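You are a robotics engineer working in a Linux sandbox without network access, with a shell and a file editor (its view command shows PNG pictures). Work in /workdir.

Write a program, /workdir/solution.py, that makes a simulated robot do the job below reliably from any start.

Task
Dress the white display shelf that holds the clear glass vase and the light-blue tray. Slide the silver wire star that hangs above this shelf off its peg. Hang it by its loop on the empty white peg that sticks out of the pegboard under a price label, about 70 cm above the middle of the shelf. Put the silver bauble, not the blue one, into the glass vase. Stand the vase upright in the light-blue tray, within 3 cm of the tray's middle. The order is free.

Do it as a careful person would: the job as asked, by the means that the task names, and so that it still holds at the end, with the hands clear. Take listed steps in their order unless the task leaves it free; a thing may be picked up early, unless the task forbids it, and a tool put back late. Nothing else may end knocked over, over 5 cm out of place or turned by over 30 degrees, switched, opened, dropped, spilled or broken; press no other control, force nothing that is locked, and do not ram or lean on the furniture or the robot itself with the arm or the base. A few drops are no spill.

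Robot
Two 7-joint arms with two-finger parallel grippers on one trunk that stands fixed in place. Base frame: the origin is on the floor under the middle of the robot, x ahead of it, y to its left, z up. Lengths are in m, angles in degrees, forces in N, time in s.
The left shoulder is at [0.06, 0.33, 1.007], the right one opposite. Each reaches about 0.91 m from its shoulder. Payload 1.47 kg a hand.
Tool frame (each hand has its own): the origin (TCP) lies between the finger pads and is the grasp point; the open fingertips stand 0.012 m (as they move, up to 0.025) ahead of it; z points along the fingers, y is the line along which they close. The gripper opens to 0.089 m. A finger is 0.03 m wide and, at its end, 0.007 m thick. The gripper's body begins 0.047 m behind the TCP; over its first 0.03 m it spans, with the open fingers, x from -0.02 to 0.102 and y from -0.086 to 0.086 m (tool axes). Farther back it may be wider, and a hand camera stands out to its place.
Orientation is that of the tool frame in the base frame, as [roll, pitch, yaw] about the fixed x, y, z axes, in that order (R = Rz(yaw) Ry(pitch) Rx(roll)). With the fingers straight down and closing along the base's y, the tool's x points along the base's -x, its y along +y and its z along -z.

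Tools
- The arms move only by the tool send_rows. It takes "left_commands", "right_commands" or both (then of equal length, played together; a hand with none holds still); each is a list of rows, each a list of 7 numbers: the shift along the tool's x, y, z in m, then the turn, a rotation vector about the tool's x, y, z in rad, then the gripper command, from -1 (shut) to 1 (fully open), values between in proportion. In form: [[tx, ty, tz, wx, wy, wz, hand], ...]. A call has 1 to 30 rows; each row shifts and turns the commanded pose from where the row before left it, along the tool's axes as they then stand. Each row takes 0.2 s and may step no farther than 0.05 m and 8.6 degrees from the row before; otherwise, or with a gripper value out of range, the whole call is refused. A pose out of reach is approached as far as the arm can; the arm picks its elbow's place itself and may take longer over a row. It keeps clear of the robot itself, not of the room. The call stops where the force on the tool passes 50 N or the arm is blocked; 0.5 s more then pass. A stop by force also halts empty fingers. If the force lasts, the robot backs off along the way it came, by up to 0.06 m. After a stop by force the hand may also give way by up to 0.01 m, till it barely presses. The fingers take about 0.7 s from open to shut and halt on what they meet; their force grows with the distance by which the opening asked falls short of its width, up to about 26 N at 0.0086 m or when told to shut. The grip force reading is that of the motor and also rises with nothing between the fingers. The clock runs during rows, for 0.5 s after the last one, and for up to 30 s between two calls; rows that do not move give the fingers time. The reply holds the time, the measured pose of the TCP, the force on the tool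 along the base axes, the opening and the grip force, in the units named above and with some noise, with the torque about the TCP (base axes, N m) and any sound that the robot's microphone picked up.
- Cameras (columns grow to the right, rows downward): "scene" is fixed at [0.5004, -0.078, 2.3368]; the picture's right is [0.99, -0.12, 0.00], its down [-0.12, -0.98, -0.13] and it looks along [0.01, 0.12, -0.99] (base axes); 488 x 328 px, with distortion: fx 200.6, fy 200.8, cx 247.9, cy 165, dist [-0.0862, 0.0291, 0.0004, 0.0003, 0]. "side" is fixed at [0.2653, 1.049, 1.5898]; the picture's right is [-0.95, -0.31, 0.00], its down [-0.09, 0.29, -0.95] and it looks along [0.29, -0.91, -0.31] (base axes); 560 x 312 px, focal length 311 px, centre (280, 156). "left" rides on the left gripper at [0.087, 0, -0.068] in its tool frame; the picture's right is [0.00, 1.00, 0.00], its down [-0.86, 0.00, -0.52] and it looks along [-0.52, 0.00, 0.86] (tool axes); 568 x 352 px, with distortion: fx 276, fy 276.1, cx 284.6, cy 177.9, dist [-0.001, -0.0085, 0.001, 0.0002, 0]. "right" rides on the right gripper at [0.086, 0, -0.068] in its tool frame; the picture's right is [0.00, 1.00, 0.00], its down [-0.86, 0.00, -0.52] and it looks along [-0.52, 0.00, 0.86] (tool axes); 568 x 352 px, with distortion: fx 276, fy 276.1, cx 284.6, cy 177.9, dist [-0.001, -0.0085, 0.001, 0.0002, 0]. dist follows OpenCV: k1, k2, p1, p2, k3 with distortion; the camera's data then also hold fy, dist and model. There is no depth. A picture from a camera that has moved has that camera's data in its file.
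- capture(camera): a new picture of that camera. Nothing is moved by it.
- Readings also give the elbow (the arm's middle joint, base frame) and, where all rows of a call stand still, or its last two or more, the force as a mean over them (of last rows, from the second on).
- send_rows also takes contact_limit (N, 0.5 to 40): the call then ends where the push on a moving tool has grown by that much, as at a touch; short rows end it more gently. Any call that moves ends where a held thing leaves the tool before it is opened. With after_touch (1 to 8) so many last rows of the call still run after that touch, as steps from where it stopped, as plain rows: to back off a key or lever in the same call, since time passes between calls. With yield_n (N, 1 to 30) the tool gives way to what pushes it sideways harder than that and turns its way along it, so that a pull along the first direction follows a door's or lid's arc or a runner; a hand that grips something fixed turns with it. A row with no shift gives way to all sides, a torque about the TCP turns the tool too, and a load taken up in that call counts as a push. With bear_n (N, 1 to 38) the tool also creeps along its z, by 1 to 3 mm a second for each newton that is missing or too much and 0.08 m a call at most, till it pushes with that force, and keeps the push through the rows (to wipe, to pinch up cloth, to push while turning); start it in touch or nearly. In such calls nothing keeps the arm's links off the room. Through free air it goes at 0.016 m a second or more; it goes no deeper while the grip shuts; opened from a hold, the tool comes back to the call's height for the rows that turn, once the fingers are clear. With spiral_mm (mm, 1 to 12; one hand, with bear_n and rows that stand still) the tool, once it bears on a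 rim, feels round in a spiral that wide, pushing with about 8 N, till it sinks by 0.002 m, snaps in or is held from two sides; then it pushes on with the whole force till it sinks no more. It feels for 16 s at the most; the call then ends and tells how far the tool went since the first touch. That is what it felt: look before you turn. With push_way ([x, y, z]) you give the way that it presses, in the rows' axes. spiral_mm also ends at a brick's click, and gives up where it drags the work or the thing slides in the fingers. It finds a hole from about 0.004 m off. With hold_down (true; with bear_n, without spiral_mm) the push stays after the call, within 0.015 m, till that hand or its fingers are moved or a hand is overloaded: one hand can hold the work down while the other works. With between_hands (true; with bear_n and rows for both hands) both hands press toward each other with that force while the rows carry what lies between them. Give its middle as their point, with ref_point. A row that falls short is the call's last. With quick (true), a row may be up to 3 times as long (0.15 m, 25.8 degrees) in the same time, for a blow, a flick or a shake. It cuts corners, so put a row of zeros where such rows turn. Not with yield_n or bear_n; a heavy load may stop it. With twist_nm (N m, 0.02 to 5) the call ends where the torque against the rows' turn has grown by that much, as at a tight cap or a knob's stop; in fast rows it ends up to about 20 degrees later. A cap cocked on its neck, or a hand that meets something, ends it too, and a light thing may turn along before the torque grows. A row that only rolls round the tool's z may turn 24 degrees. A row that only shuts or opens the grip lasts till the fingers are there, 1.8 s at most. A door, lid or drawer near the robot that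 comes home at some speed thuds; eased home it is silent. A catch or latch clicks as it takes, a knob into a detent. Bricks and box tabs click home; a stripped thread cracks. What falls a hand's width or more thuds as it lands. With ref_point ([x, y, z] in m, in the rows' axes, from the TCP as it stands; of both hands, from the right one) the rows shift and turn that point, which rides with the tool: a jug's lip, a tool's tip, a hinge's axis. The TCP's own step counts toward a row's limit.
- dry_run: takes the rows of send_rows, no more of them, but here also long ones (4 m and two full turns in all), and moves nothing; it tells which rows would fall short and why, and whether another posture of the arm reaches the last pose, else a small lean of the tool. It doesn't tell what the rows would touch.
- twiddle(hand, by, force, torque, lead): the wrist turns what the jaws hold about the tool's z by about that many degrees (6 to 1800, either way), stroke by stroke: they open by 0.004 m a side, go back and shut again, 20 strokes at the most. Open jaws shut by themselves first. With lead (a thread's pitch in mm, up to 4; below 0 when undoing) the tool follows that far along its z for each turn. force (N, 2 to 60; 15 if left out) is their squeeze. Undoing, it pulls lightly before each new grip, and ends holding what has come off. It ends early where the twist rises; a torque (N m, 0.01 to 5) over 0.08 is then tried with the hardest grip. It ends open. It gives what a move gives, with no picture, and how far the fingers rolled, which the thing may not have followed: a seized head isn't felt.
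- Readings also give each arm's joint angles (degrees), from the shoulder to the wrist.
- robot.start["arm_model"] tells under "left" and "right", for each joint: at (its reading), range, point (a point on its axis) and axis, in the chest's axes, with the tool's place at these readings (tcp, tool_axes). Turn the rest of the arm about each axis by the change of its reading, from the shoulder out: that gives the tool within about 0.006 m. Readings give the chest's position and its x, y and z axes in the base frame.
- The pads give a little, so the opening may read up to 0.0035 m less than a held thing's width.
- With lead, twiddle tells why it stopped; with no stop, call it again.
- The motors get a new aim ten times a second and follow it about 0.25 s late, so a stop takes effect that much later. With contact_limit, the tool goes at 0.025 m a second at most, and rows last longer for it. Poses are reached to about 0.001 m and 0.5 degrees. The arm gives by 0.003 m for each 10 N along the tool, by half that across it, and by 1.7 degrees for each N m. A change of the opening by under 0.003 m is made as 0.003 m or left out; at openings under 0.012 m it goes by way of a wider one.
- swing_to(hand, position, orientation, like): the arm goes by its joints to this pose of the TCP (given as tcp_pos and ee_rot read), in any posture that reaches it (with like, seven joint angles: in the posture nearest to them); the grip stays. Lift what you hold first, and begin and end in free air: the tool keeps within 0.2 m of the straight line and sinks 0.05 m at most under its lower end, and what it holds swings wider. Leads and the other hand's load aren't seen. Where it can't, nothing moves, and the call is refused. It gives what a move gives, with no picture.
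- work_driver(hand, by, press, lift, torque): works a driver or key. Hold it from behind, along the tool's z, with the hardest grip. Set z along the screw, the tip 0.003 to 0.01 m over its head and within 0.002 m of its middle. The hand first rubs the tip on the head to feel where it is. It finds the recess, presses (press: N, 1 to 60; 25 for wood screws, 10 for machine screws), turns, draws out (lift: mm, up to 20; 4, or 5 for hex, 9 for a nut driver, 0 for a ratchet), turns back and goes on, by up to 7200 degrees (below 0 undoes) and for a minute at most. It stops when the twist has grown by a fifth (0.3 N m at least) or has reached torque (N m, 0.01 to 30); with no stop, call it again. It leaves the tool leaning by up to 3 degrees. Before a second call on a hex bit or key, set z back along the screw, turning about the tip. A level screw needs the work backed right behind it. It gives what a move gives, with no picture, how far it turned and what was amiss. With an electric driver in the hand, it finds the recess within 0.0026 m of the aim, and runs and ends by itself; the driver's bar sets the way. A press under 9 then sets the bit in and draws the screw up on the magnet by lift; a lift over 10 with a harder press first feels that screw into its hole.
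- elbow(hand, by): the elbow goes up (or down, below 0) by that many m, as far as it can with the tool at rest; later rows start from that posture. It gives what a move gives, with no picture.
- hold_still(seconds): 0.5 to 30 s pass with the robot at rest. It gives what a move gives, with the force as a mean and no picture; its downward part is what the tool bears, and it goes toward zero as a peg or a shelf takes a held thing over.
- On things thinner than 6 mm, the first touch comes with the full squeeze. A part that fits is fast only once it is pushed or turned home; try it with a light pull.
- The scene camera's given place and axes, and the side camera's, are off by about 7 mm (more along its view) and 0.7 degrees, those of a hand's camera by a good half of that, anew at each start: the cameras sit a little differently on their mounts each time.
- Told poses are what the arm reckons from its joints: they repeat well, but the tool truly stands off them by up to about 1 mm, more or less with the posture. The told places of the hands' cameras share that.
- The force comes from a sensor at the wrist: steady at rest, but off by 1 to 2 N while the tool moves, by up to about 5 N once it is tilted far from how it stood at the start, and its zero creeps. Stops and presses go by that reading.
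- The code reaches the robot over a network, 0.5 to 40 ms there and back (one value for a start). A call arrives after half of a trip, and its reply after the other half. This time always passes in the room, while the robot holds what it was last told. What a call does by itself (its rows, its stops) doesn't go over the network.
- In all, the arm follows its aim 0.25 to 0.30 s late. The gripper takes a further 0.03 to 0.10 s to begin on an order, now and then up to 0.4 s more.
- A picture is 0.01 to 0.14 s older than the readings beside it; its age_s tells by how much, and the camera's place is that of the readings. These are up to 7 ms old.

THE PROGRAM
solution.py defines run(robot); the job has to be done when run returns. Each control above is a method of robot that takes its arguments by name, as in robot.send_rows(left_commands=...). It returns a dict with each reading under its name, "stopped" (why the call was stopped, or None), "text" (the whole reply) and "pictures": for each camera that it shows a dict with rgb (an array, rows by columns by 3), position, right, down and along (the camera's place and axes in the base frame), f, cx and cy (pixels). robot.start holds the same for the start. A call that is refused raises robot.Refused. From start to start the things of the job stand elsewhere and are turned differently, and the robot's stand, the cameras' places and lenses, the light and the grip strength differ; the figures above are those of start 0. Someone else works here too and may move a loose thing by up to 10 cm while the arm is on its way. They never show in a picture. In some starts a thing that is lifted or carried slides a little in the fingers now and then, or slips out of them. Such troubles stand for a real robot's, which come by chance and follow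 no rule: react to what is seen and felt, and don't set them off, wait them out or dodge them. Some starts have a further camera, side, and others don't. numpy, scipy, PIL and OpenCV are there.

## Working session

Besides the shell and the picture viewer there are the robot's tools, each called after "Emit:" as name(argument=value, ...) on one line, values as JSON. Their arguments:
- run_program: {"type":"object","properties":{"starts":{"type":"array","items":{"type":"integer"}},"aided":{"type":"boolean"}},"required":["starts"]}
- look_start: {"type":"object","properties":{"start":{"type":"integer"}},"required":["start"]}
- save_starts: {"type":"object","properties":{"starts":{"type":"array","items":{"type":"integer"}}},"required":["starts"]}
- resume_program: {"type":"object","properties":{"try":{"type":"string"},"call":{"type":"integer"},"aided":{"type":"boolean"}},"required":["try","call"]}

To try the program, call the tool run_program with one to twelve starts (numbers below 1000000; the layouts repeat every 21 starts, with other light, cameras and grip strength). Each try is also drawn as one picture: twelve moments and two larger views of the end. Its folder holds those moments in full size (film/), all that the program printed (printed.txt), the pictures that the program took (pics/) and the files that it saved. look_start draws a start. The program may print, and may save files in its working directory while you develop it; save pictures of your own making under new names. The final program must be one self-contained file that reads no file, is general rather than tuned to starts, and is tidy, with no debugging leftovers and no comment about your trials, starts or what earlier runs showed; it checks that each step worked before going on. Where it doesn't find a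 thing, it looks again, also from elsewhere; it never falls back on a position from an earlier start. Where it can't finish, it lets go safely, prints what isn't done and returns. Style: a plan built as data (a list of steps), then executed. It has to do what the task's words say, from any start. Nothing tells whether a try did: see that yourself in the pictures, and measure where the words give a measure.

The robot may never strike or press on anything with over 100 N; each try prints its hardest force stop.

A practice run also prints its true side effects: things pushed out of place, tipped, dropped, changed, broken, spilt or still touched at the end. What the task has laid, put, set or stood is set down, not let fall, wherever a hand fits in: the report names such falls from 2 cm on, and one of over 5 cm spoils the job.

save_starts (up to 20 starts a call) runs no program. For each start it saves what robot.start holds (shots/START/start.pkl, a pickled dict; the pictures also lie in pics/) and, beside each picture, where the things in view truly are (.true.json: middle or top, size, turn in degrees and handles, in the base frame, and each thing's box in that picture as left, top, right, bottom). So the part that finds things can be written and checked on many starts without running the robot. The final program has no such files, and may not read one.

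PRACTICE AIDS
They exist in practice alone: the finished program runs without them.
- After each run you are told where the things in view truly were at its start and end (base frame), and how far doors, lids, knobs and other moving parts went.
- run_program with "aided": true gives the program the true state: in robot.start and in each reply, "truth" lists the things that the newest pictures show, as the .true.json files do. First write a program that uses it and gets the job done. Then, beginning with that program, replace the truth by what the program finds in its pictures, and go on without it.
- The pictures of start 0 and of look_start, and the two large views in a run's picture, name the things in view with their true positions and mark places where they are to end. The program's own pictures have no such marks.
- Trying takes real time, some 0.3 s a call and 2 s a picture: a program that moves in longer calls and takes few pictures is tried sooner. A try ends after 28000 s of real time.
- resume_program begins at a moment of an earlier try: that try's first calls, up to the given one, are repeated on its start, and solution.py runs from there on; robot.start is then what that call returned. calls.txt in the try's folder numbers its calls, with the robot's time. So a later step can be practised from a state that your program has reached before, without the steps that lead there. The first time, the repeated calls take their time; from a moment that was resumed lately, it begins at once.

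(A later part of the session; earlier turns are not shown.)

```bash
cd /workdir; ls; wc -l src/*; cat build.sh; cat src/a_head.py src/b_arm.py
```

```text
build.sh
dev
pics
runs
shots
solution.py
src
start0
tab.py
v
  125 src/a_head.py
  140 src/b_arm.py
  190 src/c_view.py
  331 src/d_find.py
  251 src/e_rig.py
  178 src/f_shop.py
  134 src/g_routes.py
  298 src/h_job.py
   53 src/i_plan.py
 1700 total
#!/bin/bash
# usage: build.sh [extra files...]   (no args: final program)
cd /workdir; python3 - "$@" <<'P'
import glob,sys
parts=[open(f).read().strip('\n') for f in sorted(glob.glob('src/*.py'))+sys.argv[1:]]
open('solution.py','w').write('\n\n\n'.join(parts)+'\n')
P
python3 -m py_compile solution.py && wc -l solution.py; rm -rf __pycache__
"""Dress the display shelf: vase into the tray, silver bauble into the vase, star onto the empty peg.

The hand cameras are calibrated on the pegboard's holes, and each thing is found by fitting its
shape to their pictures. Every move is tried on a model of the arms and the room before it is
made. The job itself is a list of steps, each with a check that tells whether it is done.
Lengths are in metres, angles in radians and forces in newtons, all in the robot's base frame.
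"""

import itertools
import warnings
from collections import namedtuple
from functools import partial

import cv2
import numpy as np
from scipy import ndimage
from scipy.optimize import least_squares
from scipy.spatial.transform import Rotation as Rot

warnings.filterwarnings("ignore", message="Gimbal lock")

HANDS = ("left", "right")
AHEAD, LEFT, UP = np.eye(3)
DEG = np.pi / 180

# The robot.
STRAIGHT_ELBOW, FOLDED_ELBOW, FOLDED_WRIST = 25 * DEG, 170 * DEG, 158 * DEG
WIDE_OPEN = 0.089
HAND_LENGTH, REACH = 0.247, 0.72
CAMERA_PLACE = np.array([0.087, 0.0, -0.068])
CAMERA_AXES = np.array([[0.0, -0.856, -0.517], [1.0, 0.0, 0.0], [0.0, -0.517, 0.856]])

# The furniture.
HOLE_PITCH = 0.0254
SHELF_DEPTH = 0.32
PEG_HEIGHT = 0.70
PEG_RADIUS = 0.0025
PEG_TIP = np.array([-0.018, 0.0, 0.015])
BAY_EDGE = 0.53

# The things. The vase's rings are (corner radius, height) from foot to rim.
VASE_OUTSIDE = np.array([[0.056, 0.0], [0.076, 0.208], [0.044, 0.289]])
VASE_INSIDE = np.array([[0.052, 0.009], [0.070, 0.208], [0.040, 0.289]])
VASE_HEIGHT = VASE_OUTSIDE[-1, 1]
VASE_WEIGHT = 9.5
TRAY_SIZE = np.array([0.17, 0.14, 0.012])
TRAY_CORNERS = np.array([[1, 1, 0], [-1, 1, 0], [-1, -1, 0], [1, -1, 0]]) * TRAY_SIZE / 2
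TRAY_FLOOR = 0.002
BAUBLE_RADIUS = 0.03
STAR_RADIUS = 0.202
STAR_BULGE = 0.029
STAR_LEAN = 0.9 * DEG
STAR_WIRE = 0.004
STAR_LOOP = np.array([[0, 0.004, 0.203], [0, 0.0135, 0.252], [0, 0, 0.265]])
STAR_WEIGHT = 1.7

# From the star's middle: where a peg lies in the loop, and where it passes through most freely.
STAR_APEX, STAR_EYE = 0.2605 * UP, 0.246 * UP

# How far from its last place a thing is looked for at first.
MOVED = 0.13

Pose = namedtuple("Pose", "p R")


class Trouble(Exception):
    """A step cannot go on as it was planned."""


def unit(v):
    v = np.asarray(v, float)
    return v / np.linalg.norm(v, axis=-1, keepdims=True)


def turn(axis, angle):
    return Rot.from_rotvec(unit(axis) * angle).as_matrix()


def frame(z, x):
    """The rotation with this z axis whose x axis lies nearest to the given one."""
    z = unit(z)
    x = unit(x - z * np.dot(x, z))
    return np.column_stack([x, np.cross(z, x), z])


def shifted(pose, by):
    return Pose(pose.p + by, pose.R)


def backed(pose, by):
    """A tool pose drawn back along the fingers."""
    return shifted(pose, -by * pose.R[:, 2])


def compose(a, b):
    return Pose(a.p + a.R @ b.p, a.R @ b.R)


def inverse(pose):
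    return Pose(-pose.R.T @ pose.p, pose.R.T)


def place(pose, points):
    return np.asarray(points) @ pose.R.T + pose.p


def angle_between(Ra, Rb):
    return Rot.from_matrix(Ra.T @ Rb).magnitude()


def along(segments, spacing):
    """Points spread over line segments, and the direction of the segment at each."""
    points, ways = [], []
    for a, b in segments:
        n = max(1, round(np.linalg.norm(b - a) / spacing))
        points.append(a + np.outer((np.arange(n) + 0.5) / n, b - a))
        ways.append(np.tile(unit(b - a), (n, 1)))
    return np.vstack(points), np.vstack(ways)


def rod_distance(points, a, b):
    """Distance of points from the segment between a and b."""
    off, way = points - a, b - a
    share = np.clip((off * way).sum(-1) / ((way * way).sum(-1) + 1e-12), 0, 1)
    return np.linalg.norm(off - share[..., None] * way, axis=-1)
# ---------------------------------------------------------------- models of the robot and the room


def hand_balls(opening):
    """Balls (x, y, z, radius) in the tool frame that cover the hand."""
    half = opening / 2
    tip = np.sqrt(0.055**2 - (half - 0.008) ** 2) - 0.030
    balls = [(0.095, 0, -0.082, 0.031), (0.06, 0, -0.12, 0.022), (-0.047, 0, -0.135, 0.028),
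             (0, 0, -0.17, 0.05), (0, 0, -0.21, 0.05), (0, 0, -0.255, 0.052)]
    for side in (-1, 1):
        for x in (-0.008, 0.008):
            balls += [(x, side * (half + 0.003), tip - 0.007, 0.008),
                      (x, side * (half + 0.005), tip - 0.022, 0.009)]
        balls += [(0, side * (half + 0.013), tip - 0.044, 0.018),
                  (0, side * (half + 0.020), -0.060, 0.023),
                  (0, side * 0.027, -0.095, 0.035), (0, side * 0.018, -0.13, 0.04)]
    return np.array(balls)


class Arm:
    """Kinematics of one arm, for many postures at once."""

    def __init__(self, start, hand):
        model = start["arm_model"][hand]
        chest = np.array(start["chest axes"], float).T
        origin = np.array(start["chest position"], float)
        self.q0 = np.radians(model["at"])
        self.low, self.high = np.radians(model["range"]).T
        self.low[3], self.high[3], self.high[5] = STRAIGHT_ELBOW, FOLDED_ELBOW, FOLDED_WRIST
        self.points = np.array(model["point"]) @ chest.T + origin
        self.axes = unit(model["axis"]) @ chest.T
        self.tcp = chest @ np.array(model["tcp"]) + origin
        self.rot = Rot.from_matrix(chest @ np.array(model["tool_axes"]).T).as_matrix()
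        self.skew = np.cross(np.eye(3)[None], self.axes[:, None])
        self.shoulder = self.points[0]

    def forward(self, q):
        """Tool position and rotation, and each joint's point and axis."""
        d = (np.atleast_2d(q) - self.q0)[..., None, None]
        turns = np.eye(3) + np.sin(d) * self.skew + (1 - np.cos(d)) * (self.skew @ self.skew)
        n = len(turns)
        R, t = np.tile(np.eye(3), (n, 1, 1)), np.zeros((n, 3))
        points, axes = np.empty((n, 7, 3)), np.empty((n, 7, 3))
        for j in range(7):
            points[:, j], axes[:, j] = R @ self.points[j] + t, R @ self.axes[j]
            R = R @ turns[:, j]
            t = points[:, j] - R @ self.points[j]
        return R @ self.tcp + t, R @ self.rot, points, axes

    def pose(self, q):
        tcp, rot, _, _ = self.forward(q)
        return Pose(tcp[0], rot[0])

    def solve(self, p, R, q, rounds, ease=0.0):
        """Postures near q that reach the poses, and which of them do.

        With ease, the joints also drift away from their limits.
        """
        q = np.array(q, float)
        middle, half = (self.high + self.low) / 2, (self.high - self.low) / 2
        for k in range(rounds + 1):
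            tcp, rot, points, axes = self.forward(q)
            twist = Rot.from_matrix(R @ rot.transpose(0, 2, 1)).as_rotvec()
            error = np.hstack([p - tcp, 0.3 * twist])
            if k == rounds:
                return q, np.abs(error).max(1) < 1e-3
            J = np.concatenate([np.cross(axes, tcp[:, None] - points), 0.3 * axes], 2)
            Jt = J.transpose(0, 2, 1)
            pull = -ease * ((q - middle) / half) ** 5 * (k < rounds - 5)
            rest = error[..., None] - Jt @ pull[..., None]
            step = pull + (J @ np.linalg.solve(Jt @ J + 1e-4 * np.eye(6), rest))[..., 0]
            step *= np.minimum(1, 0.5 / (np.abs(step).max(1, keepdims=True) + 1e-9))
            q = np.clip(q + step, self.low + 0.03, self.high - 0.03)

    def slack(self, q):
        """How far the tightest joint is from its limit."""
        return np.minimum(q - self.low, self.high - q).min(-1)

    def awkwardness(self, q):
        """A cost for postures that leave little freedom for the next move."""
        return 0.6 * (((2 * q - self.low - self.high) / (self.high - self.low)) ** 2).sum(-1)

    def links(self, q):
        """Centres and radii of balls that cover the upper arm and the forearm."""
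        _, _, points, axes = self.forward(q)
        top, elbow, wrist = points[:, 2], points[:, 3], points[:, 5]
        hinge, forearm, bend = axes[:, 3], axes[:, 4], axes[:, 5]
        forearm = forearm * np.sign(self.axes[4] @ (self.points[5] - self.points[3]))
        balls = [(0.4 * self.shoulder + 0.6 * top, 0.07), (0.15 * self.shoulder + 0.85 * top, 0.07),
                 (elbow, 0.065), (elbow + 0.08 * hinge, 0.06),
                 (wrist - 0.31 * forearm + 0.07 * hinge, 0.06),
                 (wrist - 0.24 * forearm + 0.02 * hinge, 0.065), (wrist - 0.17 * forearm, 0.06),
                 (wrist - 0.09 * forearm + 0.02 * bend, 0.06), (wrist + 0.05 * bend, 0.055),
                 (wrist - 0.015 * bend, 0.055)]
        return np.stack([centre for centre, _ in balls], 1), np.array([r for _, r in balls])

    def rods(self, q):
        """The whole arm in one posture, as rods for the other arm to keep off."""
        tool, points = self.pose(q), self.forward(q)[2][0]
        wrist, palm, camera, *fingers = place(tool, [
            (0, 0, -0.25), (0, 0, -0.11), CAMERA_PLACE, (0, 0.05, -0.06), (0, -0.05, -0.06),
            (0, 0.045, 0), (0, -0.045, 0)])
        return [(self.shoulder, points[3], 0.11), (points[3], points[5], 0.10),
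                (wrist, palm, 0.06), (palm, camera, 0.035), (*fingers[:2], 0.04),
                (*fingers[2:], 0.03)]


class Room:
    """Named obstacles: boxes (low corner, high corner) and rods (end, end, radius)."""

    def __init__(self, parts=()):
        self.parts = dict(parts)

    def without(self, *names):
        return Room((name, part) for name, part in self.parts.items() if name not in names)

    def plus(self, **parts):
        return Room({**self.parts, **parts})

    def gaps(self, centres, radii):
        """Distance of each ball from the nearest obstacle."""
        centres = np.asarray(centres, np.float32)
        nearest = np.full(centres.shape[:-1], np.inf, np.float32)
        for shape in itertools.chain(*self.parts.values()):
            a, b = np.array(shape[:2], np.float32)
            if len(shape) == 3:
                distance = rod_distance(centres, a, b) - shape[2]
            else:
                out = np.maximum(a - centres, centres - b)
                distance = np.linalg.norm(np.maximum(out, 0), axis=-1) + np.minimum(out.max(-1), 0)
            nearest = np.minimum(nearest, distance)
        return nearest - radii


def trunk(arms):
    """The robot's base plate, mast, head and shoulder columns."""
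    columns = [(arm.shoulder - 0.27 * UP, arm.shoulder, 0.07) for arm in arms]
    return columns + [((-0.15, -0.44, 0), (0.16, 0.44, 0.75)),
                      ((-0.1, 0, 0.7), (-0.1, 0, 1.5), 0.06),
                      ((-0.075, -0.04, 1.54), (-0.075, 0.04, 1.54), 0.115)]
```

```bash
cd /workdir; cat src/c_view.py src/d_find.py
```

```text
# ---------------------------------------------------------------- pictures and camera calibration


def blur(image, sigma):
    return cv2.GaussianBlur(image, (0, 0), sigma)


def disc(size):
    return cv2.getStructuringElement(cv2.MORPH_ELLIPSE, (size, size))


def pose_of(numbers):
    """The pose given by a shift and a rotation vector."""
    return Pose(np.array(numbers[:3]), Rot.from_rotvec(numbers[3:6]).as_matrix())


def sample(image, uv):
    """The image's values at these pixels, and zero outside it."""
    u, v = np.moveaxis(uv, -1, 0)
    return ndimage.map_coordinates(image, [v, u], order=1, prefilter=False)


class View:
    """A hand camera's picture, freed of distortion, with the place it was taken from."""

    def __init__(self, picture, hand, mount):
        self.hand = hand
        self.f = float(picture["f"])
        self.centre = np.array([picture["cx"], picture["cy"]], float)
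        self.K = np.array([[self.f, 0, self.centre[0]], [0, self.f, self.centre[1]], [0, 0, 1]])
        lens = self.K.copy()
        lens[1, 1] = picture.get("fy", self.f)
        rgb = np.asarray(picture["rgb"], np.float32)
        self.size = rgb.shape[1::-1]
        maps = cv2.initUndistortRectifyMap(lens, np.array(picture.get("dist", [0.0] * 5), float),
                                           None, self.K, self.size, cv2.CV_32FC1)
        self.rgb = cv2.remap(rgb, *maps, cv2.INTER_CUBIC, borderMode=cv2.BORDER_REPLICATE)
        self.gray = self.rgb.mean(2)
        self.level = float(np.percentile(self.gray, 75))
        fingers = cv2.morphologyEx(np.uint8(self.gray < 0.33 * self.level), cv2.MORPH_OPEN, disc(15))
        self.free = np.float32(cv2.dilate(fingers, disc(15)) == 0)
        axes = np.column_stack([picture["right"], picture["down"], picture["along"]])
        self.told = Pose(np.array(picture["position"], float), Rot.from_matrix(axes).as_matrix())
        self.holes = self.find_holes()
        self.maps = {}
        self.set_mount(mount)

    def set_mount(self, mount):
        self.eye, self.R = compose(self.told, pose_of(mount))

    def depth(self, points):
        return (points - self.eye) @ self.R[:, 2]

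    def project(self, points):
        local = (points - self.eye) @ self.R
        return local[..., :2] / np.maximum(local[..., 2:], 1e-3) * self.f + self.centre

    def hide(self, centre, radius):
        """Take no account of what a ball in front of the camera covers."""
        columns, rows = np.meshgrid(*map(np.arange, self.size))
        rays = unit(np.dstack([(columns - self.centre[0]), (rows - self.centre[1]), rows * 0 + self.f]))
        self.free *= np.linalg.norm(np.cross(rays, (centre - self.eye) @ self.R), axis=-1) > radius

    def sees(self, points):
        return sample(self.free, self.project(points))

    def on_plane(self, uv, axis, level):
        """Where the pixels' rays meet the plane on which that coordinate has that level."""
        rays = np.column_stack([(uv - self.centre) / self.f, np.ones(len(uv))]) @ self.R.T
        return self.eye + rays * ((level - self.eye[axis]) / rays[:, axis])[:, None]

    def homography(self, origin, first, second):
        """From steps along two vectors, starting at origin, to pixels."""
        return self.K @ self.R.T @ np.column_stack([first, second, origin - self.eye])

    def find_holes(self):
        """Centres of the small dark dots."""
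        gray = blur(self.gray, 0.7)
        dark = 1 - gray / np.maximum(cv2.morphologyEx(gray, cv2.MORPH_CLOSE, disc(13)), 30)
        weights = np.clip(dark - np.maximum(0.09, 0.5 * cv2.dilate(dark, disc(17))), 0, None)
        n, labels, stats, _ = cv2.connectedComponentsWithStats(np.uint8(weights > 0))
        centres = np.reshape(ndimage.center_of_mass(weights, labels, range(1, n)), (-1, 2))[:, ::-1]
        box, area = stats[1:, 2:4], stats[1:, 4]
        good = ((area >= 3) & (area > 0.5 * box.prod(1)) & (box.max(1) <= 13)
                & (box.max(1) <= 2.5 * box.min(1)) & (sample(self.free, centres) > 0.99))
        return centres[good]


def holes_on(view, axis, level, reach=0.8):
    """The dots whose rays meet a plane within reach of the camera."""
    points = view.on_plane(view.holes, axis, level)
    return view.holes[(view.depth(points) > 0) & (np.linalg.norm(points - view.eye, axis=1) < reach)]


def regularity(values):
    """Sum of the phases of values within the hole pitch: large if they lie on its grid."""
    return np.exp(2j * np.pi * values / HOLE_PITCH).sum(0)


def wrapped(offsets):
    return (offsets + HOLE_PITCH / 2) % HOLE_PITCH - HOLE_PITCH / 2


def guess_board(view, distances):
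    """Strength of the best hole grid in a view, and one hole of that grid."""
    def grid(x):
        return regularity(view.on_plane(holes_on(view, 0, x), 0, x)[:, 1:])

    x = max(distances, key=lambda x: np.abs(grid(x)).sum())
    return np.abs(grid(x)).mean(), np.r_[x, np.angle(grid(x)) * HOLE_PITCH / (2 * np.pi)]


def grid_errors(view, holes, mount, board):
    """By how many pixels the dots miss the grid through the hole at board."""
    view.set_mount(mount)
    points = view.on_plane(holes, 0, board[0])
    points[:, 1:] -= wrapped(points[:, 1:] - board[1:])
    return view.project(points) - holes


def robust_fit(errors, start, scale):
    return least_squares(errors, start, loss="cauchy", f_scale=scale, x_scale=0.003, max_nfev=30).x


def fit_board(view, near):
    """The board as this view alone has it: camera turn, one hole, and the dots that fit."""
    view.set_mount(np.zeros(6))
    _, board = guess_board(view, near + np.arange(-0.03, 0.03, 0.002))
    holes, x = holes_on(view, 0, board[0]), np.r_[0, 0, 0, board]

    def errors(x):
        return grid_errors(view, holes, np.r_[0, 0, 0, x[:3]], x[3:])

    if len(holes) < 60:
        return x[:3], x[3:], holes[:0]
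    for scale in (2.0, 0.5):
        x = robust_fit(lambda x: np.r_[errors(x).ravel(), x[:3] / (0.3 * DEG)], x, scale)
    return x[:3], x[3:], holes[np.abs(errors(x)).max(1) < 0.7]


def calibrate(views, near):
    """How the cameras truly sit on the hands, and one hole of the pegboard.

    Each view by itself gives the hole grid only up to whole pitches. The cameras' shifts are
    those that bring all views onto one grid.
    """
    fits = [(view, *fit_board(view, near)) for view in views]
    fits = [fit for fit in fits if len(fit[3]) >= 60]
    shifts = np.array(list(itertools.product(np.arange(-0.012, 0.0121, 0.0015), repeat=3)))
    mounts, boards = {}, []
    for hand in HANDS:
        own = [fit for fit in fits if fit[0].hand == hand]
        if len(own) < 3:
            raise Trouble(f"the {hand} camera has seen too little of the pegboard")
        seen = np.array([board + shifts @ view.told.R.T for view, _, board, _ in own])
        mean = np.angle(regularity(seen)) * HOLE_PITCH / (2 * np.pi)
        mean[:, 0] = np.median(seen[..., 0], 0)
        spread = np.minimum(np.abs(wrapped(seen - mean)), 0.006) ** 2
        best = np.argmin(spread.sum((0, 2)) / 0.0015**2 + (shifts**2).sum(1) / 0.004**2)
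        mounts[hand] = np.r_[shifts[best], np.median([fit[1] for fit in own], 0)]
        boards.append(mean[best])

    def errors(x):
        own = dict(zip(HANDS, (x[:6], x[6:12])))
        parts = [grid_errors(view, holes[::len(holes) // 60], own[view.hand], x[12:]).ravel()
                 for view, _, _, holes in fits]
        return np.concatenate(parts + [x[:12] / 0.004])

    x = np.r_[mounts["left"], mounts["right"], boards[0] + wrapped(boards[1] - boards[0]) / 2]
    x = robust_fit(errors, x, 1.0)
    mounts = dict(zip(HANDS, (x[:6], x[6:12])))
    miss = np.percentile(np.abs(errors(x)), 75)
    for view in views:
        view.set_mount(mounts[view.hand])
    if miss > 1.2:
        raise Trouble("the views of the pegboard don't agree")
    return mounts, x[12:]


def shelf_height(views, board_x):
    """The level at which the holes along the shelf's front have the pegboard's pitch."""
    def strength(z):
        total = 0
        for view in views:
            points = view.on_plane(holes_on(view, 2, z, 1.0), 2, z)
            front = np.abs(points[:, 0] - (board_x - SHELF_DEPTH + 0.04)) < 0.035
            total += np.abs(regularity(points[front, 1])) - np.sqrt(front.sum())
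        return total

    return max(np.arange(0.55, 0.95, 0.001), key=strength)
# ---------------------------------------------------------------- finding the things

Wall = namedtuple("Wall", "x shelf")
Sighting = namedtuple("Sighting", "pose score")


def hexagon(radius, height):
    angles = np.arange(6) * 60 * DEG
    return np.column_stack([radius * np.cos(angles), radius * np.sin(angles), np.full(6, height)])


def closed(corners):
    return list(zip(corners, np.roll(corners, 1, 0)))


def star_wires():
    """The star's wires around its middle as it hangs: outline, spokes and loop."""
    angles, radii = np.arange(10) * 36 * DEG - STAR_LEAN, np.tile([STAR_RADIUS, STAR_RADIUS / 2], 5)
    corners = radii[:, None] * (np.outer(np.sin(angles), LEFT) + np.outer(np.cos(angles), UP))
    spokes = [(side * STAR_BULGE * AHEAD, corner) for side in (-1, 1) for corner in corners]
    loop = [(a * [1, side, 1], b * [1, side, 1]) for side in (-1, 1)
            for a, b in zip(STAR_LOOP, STAR_LOOP[1:])]
    return closed(corners) + spokes + loop


def peg_wires(length):
    """A peg's rod and turned-up tip, from where the rod bends."""
    return [(np.zeros(3), (length - 0.01) * AHEAD), (np.zeros(3), PEG_TIP)]


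class Shape:
    """Lines by which a thing is known in a picture: wires, or dark and pale edges of glass."""

    def __init__(self, lines, spacing, thickness=0.0, pale=()):
        self.thickness = thickness
        self.points, self.ways = along(list(lines) + list(pale), spacing)
        self.tones = np.ones(len(self.points), np.float32)
        self.tones[len(along(lines, spacing)[0]):] = -1


def vase_shape(spacing):
    foot, belly, neck = (hexagon(*ring) for ring in VASE_INSIDE)
    rim = hexagon(*(VASE_INSIDE[-1] + VASE_OUTSIDE[-1]) / 2)
    edges = closed(foot) + closed(belly) + list(zip(foot, belly)) + list(zip(belly, neck))
    return Shape(edges, spacing, pale=closed(rim))


def without_pattern(view, wall):
    """The picture's relative brightness, less the pegboard's repeating pattern where that shows."""
    if "plain" not in view.maps:
        gray = np.log(np.maximum(blur(view.gray, 0.6), 0.1 * view.level))
        H = view.homography(np.array([wall.x, 0, wall.shelf]), HOLE_PITCH * LEFT, HOLE_PITCH * UP)
        flags = cv2.INTER_CUBIC | cv2.WARP_INVERSE_MAP
        steps = [(1, 0), (0, 1), (1, 1), (1, -1), (2, 1), (1, -2)]
        others = [cv2.warpPerspective(gray, H @ [[1, 0, s * a], [0, 1, s * b], [0, 0, 1]] @ np.linalg.inv(H),
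                                      view.size, flags=flags, borderMode=cv2.BORDER_REPLICATE)
                  for a, b in steps for s in (-1, 1)]
        columns, rows = np.meshgrid(*map(np.arange, view.size))
        _, height, ahead = np.moveaxis(np.dstack([columns, rows, rows * 0 + 1]) @ np.linalg.inv(H).T, -1, 0)
        board = blur(np.float32((ahead > 0) & (height > ahead)), 3)
        view.maps["plain"] = gray - board * np.median(others, 0) - (1 - board) * blur(gray, 6)
    return view.maps["plain"]


def line_field(view, wall, shape, near):
    """Two maps that tell how clearly, and at which doubled angle, a line runs through each pixel."""
    image, sigma, faint = without_pattern(view, wall), 1.3, 0.008
    if shape.thickness:
        sigma = max(1.2, 0.45 * shape.thickness * view.f / np.linalg.norm(near - view.eye))
        image, faint = -np.minimum(np.abs(image), 0.15), 0.012
    image = blur(image, sigma)
    xx, yy, xy = (cv2.Sobel(image, -1, *order, scale=sigma**2 / 4) for order in ((2, 0), (0, 2), (1, 1)))
    field = np.dstack([yy - xx, -2 * xy])
    return field * (view.free / np.sqrt(blur((field**2).sum(-1), 3 * sigma) + faint**2))[..., None]


def lines_in(view, shape, p, R):
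    """Pixels of a shape's points in each pose, and the cosine and sine of their doubled angles."""
    to_camera = np.float32(view.R.T @ R).transpose(0, 2, 1)
    points = np.float32(shape.points) @ to_camera + np.float32((p - view.eye) @ view.R)[:, None]
    ways = np.float32(shape.ways) @ to_camera
    flat = points[..., :2] / np.maximum(points[..., 2:], 1e-3)
    du, dv = np.moveaxis(ways[..., :2] - flat * ways[..., 2:], -1, 0)
    weight = shape.tones / (du * du + dv * dv + 0.03)
    return flat * view.f + np.float32(view.centre), (du * du - dv * dv) * weight, 2 * du * dv * weight


def rough_scores(view, field, shape, p, R, tolerance):
    """How well lines run within some pixels of the shape's, for very many poses."""
    angles = np.arange(8) * np.pi / 4
    maps = np.zeros((8, view.size[1] + 2, view.size[0] + 2), np.float32)
    for layer, angle in zip(maps, angles):
        strength = blur(field @ np.float32([np.cos(angle), np.sin(angle)]), 1.0)
        strength = blur(cv2.dilate(strength, disc(2 * tolerance + 1)), tolerance / 2)
        layer[1:-1, 1:-1] = strength
    maps -= maps.mean(0)
    scores = []
    for k in range(0, len(p), 5000):
        uv, cos, sin = lines_in(view, shape, p[k:k + 5000], R[k:k + 5000])
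        u, v = np.moveaxis(np.clip(uv + 1.5, 0, np.add(view.size, 1)).astype(int), -1, 0)
        scores.append(maps[np.round(np.arctan2(sin, cos) * 4 / np.pi).astype(int), v, u].mean(1))
    return np.concatenate(scores)


def fine_scores(view, field, shape, p, R):
    uv, cos, sin = lines_in(view, shape, p, R)
    seen = cv2.remap(field, uv, None, cv2.INTER_LINEAR)
    return (seen[..., 0] * cos + seen[..., 1] * sin).mean(1)


def climb(score, pose, spread, rounds=12):
    """The best pose near a given one. Spread gives the doubt in its three shifts and three turns."""
    random, spread = np.random.default_rng(0), np.array(spread, float)
    best, scatter = np.zeros(6), np.diag(spread)
    for _ in range(rounds):
        tries = best + np.vstack([np.zeros(6), random.normal(size=(300, 6)) @ scatter])
        p, R = pose.p + tries[:, :3], Rot.from_rotvec(tries[:, 3:]).as_matrix() @ pose.R
        scores = score(p, R)
        order = np.argsort(-scores)
        best = tries[order[0]]
        elite = tries[order[:16]] - best
        scatter = np.linalg.cholesky(elite.T @ elite / 16 + np.diag((0.03 * spread) ** 2 + 1e-18)).T
    return Sighting(Pose(p[order[0]], R[order[0]]), scores[order[0]])


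def per_view(total, seen, views):
    """A score summed over views, as a share of what they could have shown."""
    return total / np.maximum(seen, 0.7 * min(len(views), 2))


def settle(views, fields, shape, pose, spread, rounds=12):
    def score(p, R):
        return sum(fine_scores(view, field, shape, p, R) for view, field in zip(views, fields))

    pose, total = climb(score, pose, spread, rounds)
    seen = sum(view.sees(place(pose, shape.points)).mean() for view in views)
    return Sighting(pose, per_view(total, seen, views))


def search(views, wall, rough, fine, p, R, spread, tolerance=4, count=8):
    """The best fits of a shape, beginning from the most promising of many poses."""
    fields = [line_field(view, wall, fine, p.mean(0)) for view in views]
    scores = sum(rough_scores(view, field, rough, p, R, tolerance) for view, field in zip(views, fields))
    found = []
    for _ in range(count):
        i = np.argmax(scores)
        found.append(settle(views, fields, fine, Pose(p[i], R[i]), spread, rounds=6))
        twist = np.abs(R - R[i]).max((1, 2))
        scores[(np.linalg.norm(p - p[i], axis=1) < 0.015) & (twist < 0.2)] = -np.inf
    return sorted(found, key=lambda sighting: -sighting.score)


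def refit(views, wall, shape, pose, spread):
    fields = [line_field(view, wall, shape, pose.p) for view in views]
    return settle(views, fields, shape, pose, spread)


def grid(*ranges):
    return np.stack(np.meshgrid(*ranges, indexing="ij"), -1).reshape(-1, len(ranges))


def shelf_area(wall, step, margin, near):
    """Places on the shelf that are that far from its back, and near a pose if one is given."""
    places = grid(np.arange(wall.x - SHELF_DEPTH, wall.x - margin, step), np.arange(-0.9, 0.9, step),
                  [wall.shelf])
    return places[np.linalg.norm((places - near.p)[:, :2], axis=1) <= MOVED] if near else places


def upright_poses(places, yaws):
    return (np.repeat(places, len(yaws), 0),
            np.tile(Rot.from_euler("z", yaws).as_matrix(), (len(places), 1, 1)))


def find_vase(views, wall, near):
    """The upright vase's foot."""
    places = shelf_area(wall, 0.005 if near else 0.008, 0.06, near)
    p, R = upright_poses(places, np.arange(0, 60, 7.5) * DEG)
    best, *others = search(views, wall, vase_shape(0.03), VASE, p, R, [0.004, 0.004, 0, 0, 0, 3 * DEG])
    rival = max((s.score for s in others if np.linalg.norm(s.pose.p - best.pose.p) > 0.008), default=0)
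    pose, score = refit(views, wall, VASE, best.pose, [0.001, 0.001, 0, 0, 0, DEG])
    return Sighting(pose, min(score, 4 * (best.score - rival)))


def find_star(views, wall, near):
    """The middle of the star, hanging flat in front of the pegboard."""
    if near:
        aside = np.arange(-0.024, 0.025, 0.004)
        p = near.p + grid(np.arange(-MOVED, MOVED, 0.008), aside, aside)
    else:
        p = grid(wall.x - np.arange(0.04, 0.32, 0.02), np.arange(-0.6, 0.8, 0.012),
                 wall.shelf + np.arange(0.25, 0.7, 0.012))
    R = np.broadcast_to(np.eye(3), (len(p), 3, 3))
    rough = Shape(star_wires()[:20], 0.03 if near else 0.06, STAR_WIRE)
    best = search(views, wall, rough, STAR, p, R, [0.008, 0.005, 0.005, DEG, DEG, 2 * DEG], 5, 4)[0]
    return refit(views, wall, STAR, best.pose, [0.002, 0.002, 0.002, DEG, DEG, DEG])


def find_held(views, wall, shape, expected, tool, free):
    """A thing that may have slid or turned between the pads since it stood as expected.

    Free tells which of its three shifts and three turns are in doubt.
    """
    slides = np.arange(-0.015, 0.016, 0.005)
    x, z, angles = grid(slides, slides, np.arange(-20, 21, 1.0) * DEG).T
    turns = Rot.from_rotvec(np.outer(angles, tool.R[:, 1])).as_matrix()
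    p = tool.p + turns @ (expected.p - tool.p) + np.outer(x, tool.R[:, 0]) + np.outer(z, tool.R[:, 2])
    spread = np.repeat([0.003, DEG], 3) * free
    best = search(views, wall, shape, shape, p, turns @ expected.R, spread, 5, 4)[0]
    return refit(views, wall, shape, best.pose, spread / 3)


def find_rods(views, wall, ys, zs, count):
    """Points on rods that stick out of the pegboard within these ranges, the clearest first."""
    p = grid([wall.x - 0.18], ys, zs)
    R = np.broadcast_to(np.eye(3), (len(p), 3, 3))
    rod = Shape(peg_wires(0.18)[:1], 0.005, 2 * PEG_RADIUS)
    return search(views, wall, rod, rod, p, R, [0, 0.002, 0.002, 0, 0, 0], 2, count)


def find_peg(views, wall, near):
    """Where the rod of the peg that runs near a pose bends up into its tip."""
    def peg(length):
        bend = Pose(np.r_[wall.x - length, rod[1:]], np.eye(3))
        return Shape(peg_wires(length), 0.003, 2 * PEG_RADIUS), bend

    def evidence(length):
        shape, bend = peg(length)
        return len(shape.points) * sum(
            fine_scores(view, field, shape, bend.p[None], bend.R[None])[0]
            - 0.4 * view.sees(place(bend, shape.points)).mean() for view, field in zip(views, fields))

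    aside = np.arange(-0.04, 0.041, 0.002)
    rod = find_rods(views, wall, near.p[1] + aside, near.p[2] + aside / 2, 3)[0].pose.p
    fields = [line_field(view, wall, peg(0.18)[0], rod) for view in views]
    length = max(np.arange(0.10, 0.36, 0.001), key=evidence)
    return settle(views, fields, *peg(length), [0.001, 0.001, 0.001, 0, 0, 0], rounds=5)


def tint(view):
    """How much bluer than the shop's white each pixel is."""
    if "tint" not in view.maps:
        red, green, blue = np.moveaxis(np.log(np.maximum(blur(view.rgb, 1.0), 10)), -1, 0)
        excess = blue - (red + green) / 2
        view.maps["tint"] = excess - np.median(excess[view.gray > 0.7 * view.level])
    return view.maps["tint"]


def bauble_outline(view, p, _):
    """Points round the bauble as the view shows it, and the way outward at each."""
    distance = np.linalg.norm(p - view.eye, axis=1)[:, None, None]
    first = unit(np.cross(p - view.eye, view.R[:, 0]))[:, None]
    second = np.cross(unit(p - view.eye)[:, None], first)
    angles = np.arange(32)[:, None] * np.pi / 16
    out = np.cos(angles) * first + np.sin(angles) * second
    return p[:, None] + out * BAUBLE_RADIUS / np.sqrt(1 - (BAUBLE_RADIUS / distance) ** 2), out


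def tray_outline(view, p, R):
    """Points round the tray as the view shows it, and the way outward at each."""
    points, ways = along(closed(TRAY_CORNERS), 0.012)
    points = points @ R.transpose(0, 2, 1) + p[:, None]
    out = np.cross(UP, ways) @ R.transpose(0, 2, 1)
    points[..., 2] += TRAY_SIZE[2] * (((view.eye - points) * out).sum(-1) < 0)
    return points, out


def outline_scores(views, outline, band, contrast, p, R):
    """How clearly the pictures are bluer just inside an outline than just outside it."""
    total = seen = 0
    for view in views:
        points, out = outline(view, p, R)
        inner, outer = view.project(points - band * out), view.project(points + band * out)
        free = sample(view.free, inner) * sample(view.free, outer)
        step = np.tanh((sample(tint(view), inner) - sample(tint(view), outer)) / contrast)
        total, seen = total + (free * step).mean(1), seen + free.mean(1)
    return per_view(total, seen, views)


def blueness(views, points):
    """The mean tint with which the views show each point."""
    total = sum(sample(tint(view) * view.free, view.project(points)) for view in views)
    return total / np.maximum(sum(view.sees(points) for view in views), 0.5)


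def find_tray(views, wall, near):
    """The middle of the tray's underside."""
    p, R = upright_poses(shelf_area(wall, 0.012, 0.05, near), np.arange(0, 180, 10) * DEG)
    i = np.argmax(outline_scores(views, tray_outline, 0.012, 0.15, p, R))
    pose = Pose(p[i], R[i])
    for band in (0.008, 0.003):
        score = partial(outline_scores, views, tray_outline, band, 0.15)
        pose, clarity = climb(score, pose, [band, band, 0, 0, 0, 10 * band], 5)
    return Sighting(pose, clarity)


def find_bauble(views, wall, near, blue=False):
    """The middle of the silver bauble on the shelf, or of the blue one."""
    places = shelf_area(wall, 0.006, 0.025, near) + BAUBLE_RADIUS * UP
    inside = places[:, None] + 0.5 * BAUBLE_RADIUS * unit(grid(*[(-1, 1)] * 3))
    rough = outline_scores(views, bauble_outline, 0.006, 0.03, places, None)
    rough[(np.median(blueness(views, inside), 1) > 0.2) != blue] = -np.inf
    score, found = partial(outline_scores, views, bauble_outline, 0.0025, 0.03), []
    for _ in range(5):
        middle = places[np.argmax(rough)]
        rough[np.linalg.norm(places - middle, axis=1) < BAUBLE_RADIUS] = -np.inf
        ball = climb(score, Pose(middle, np.eye(3)), [0.003, 0.003, 0, 0, 0, 0], 4)
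        if (np.median(blueness(views, inside[0] - places[0] + ball.pose.p)) > 0.2) == blue:
            found.append(ball)
    return max(found, key=lambda ball: ball.score, default=Sighting(None, 0.0))


def bauble_within(views, vase, on_blue):
    """How clearly a bauble shows on the vase's floor, against the white shelf or the blue tray."""
    aside = np.arange(-0.021, 0.022, 0.0015)
    places = vase.p + grid(aside, aside, [VASE_INSIDE[0, 1] + BAUBLE_RADIUS])
    return outline_scores(views, bauble_outline, 0.003, -0.04 if on_blue else 0.02, places, None).max()


VASE = vase_shape(0.008)
STAR = Shape(star_wires(), 0.008, STAR_WIRE)

# For each thing: how it is found, and the least score at which a find is believed.
FINDERS = {
    "vase": (find_vase, 0.27),
    "tray": (find_tray, 0.6),
    "silver bauble": (find_bauble, 0.42),
    "blue bauble": (partial(find_bauble, blue=True), 0.7),
    "star": (find_star, 0.35),
    "old peg": (find_peg, 0.6),
    "new peg": (find_peg, 0.9),
}
```

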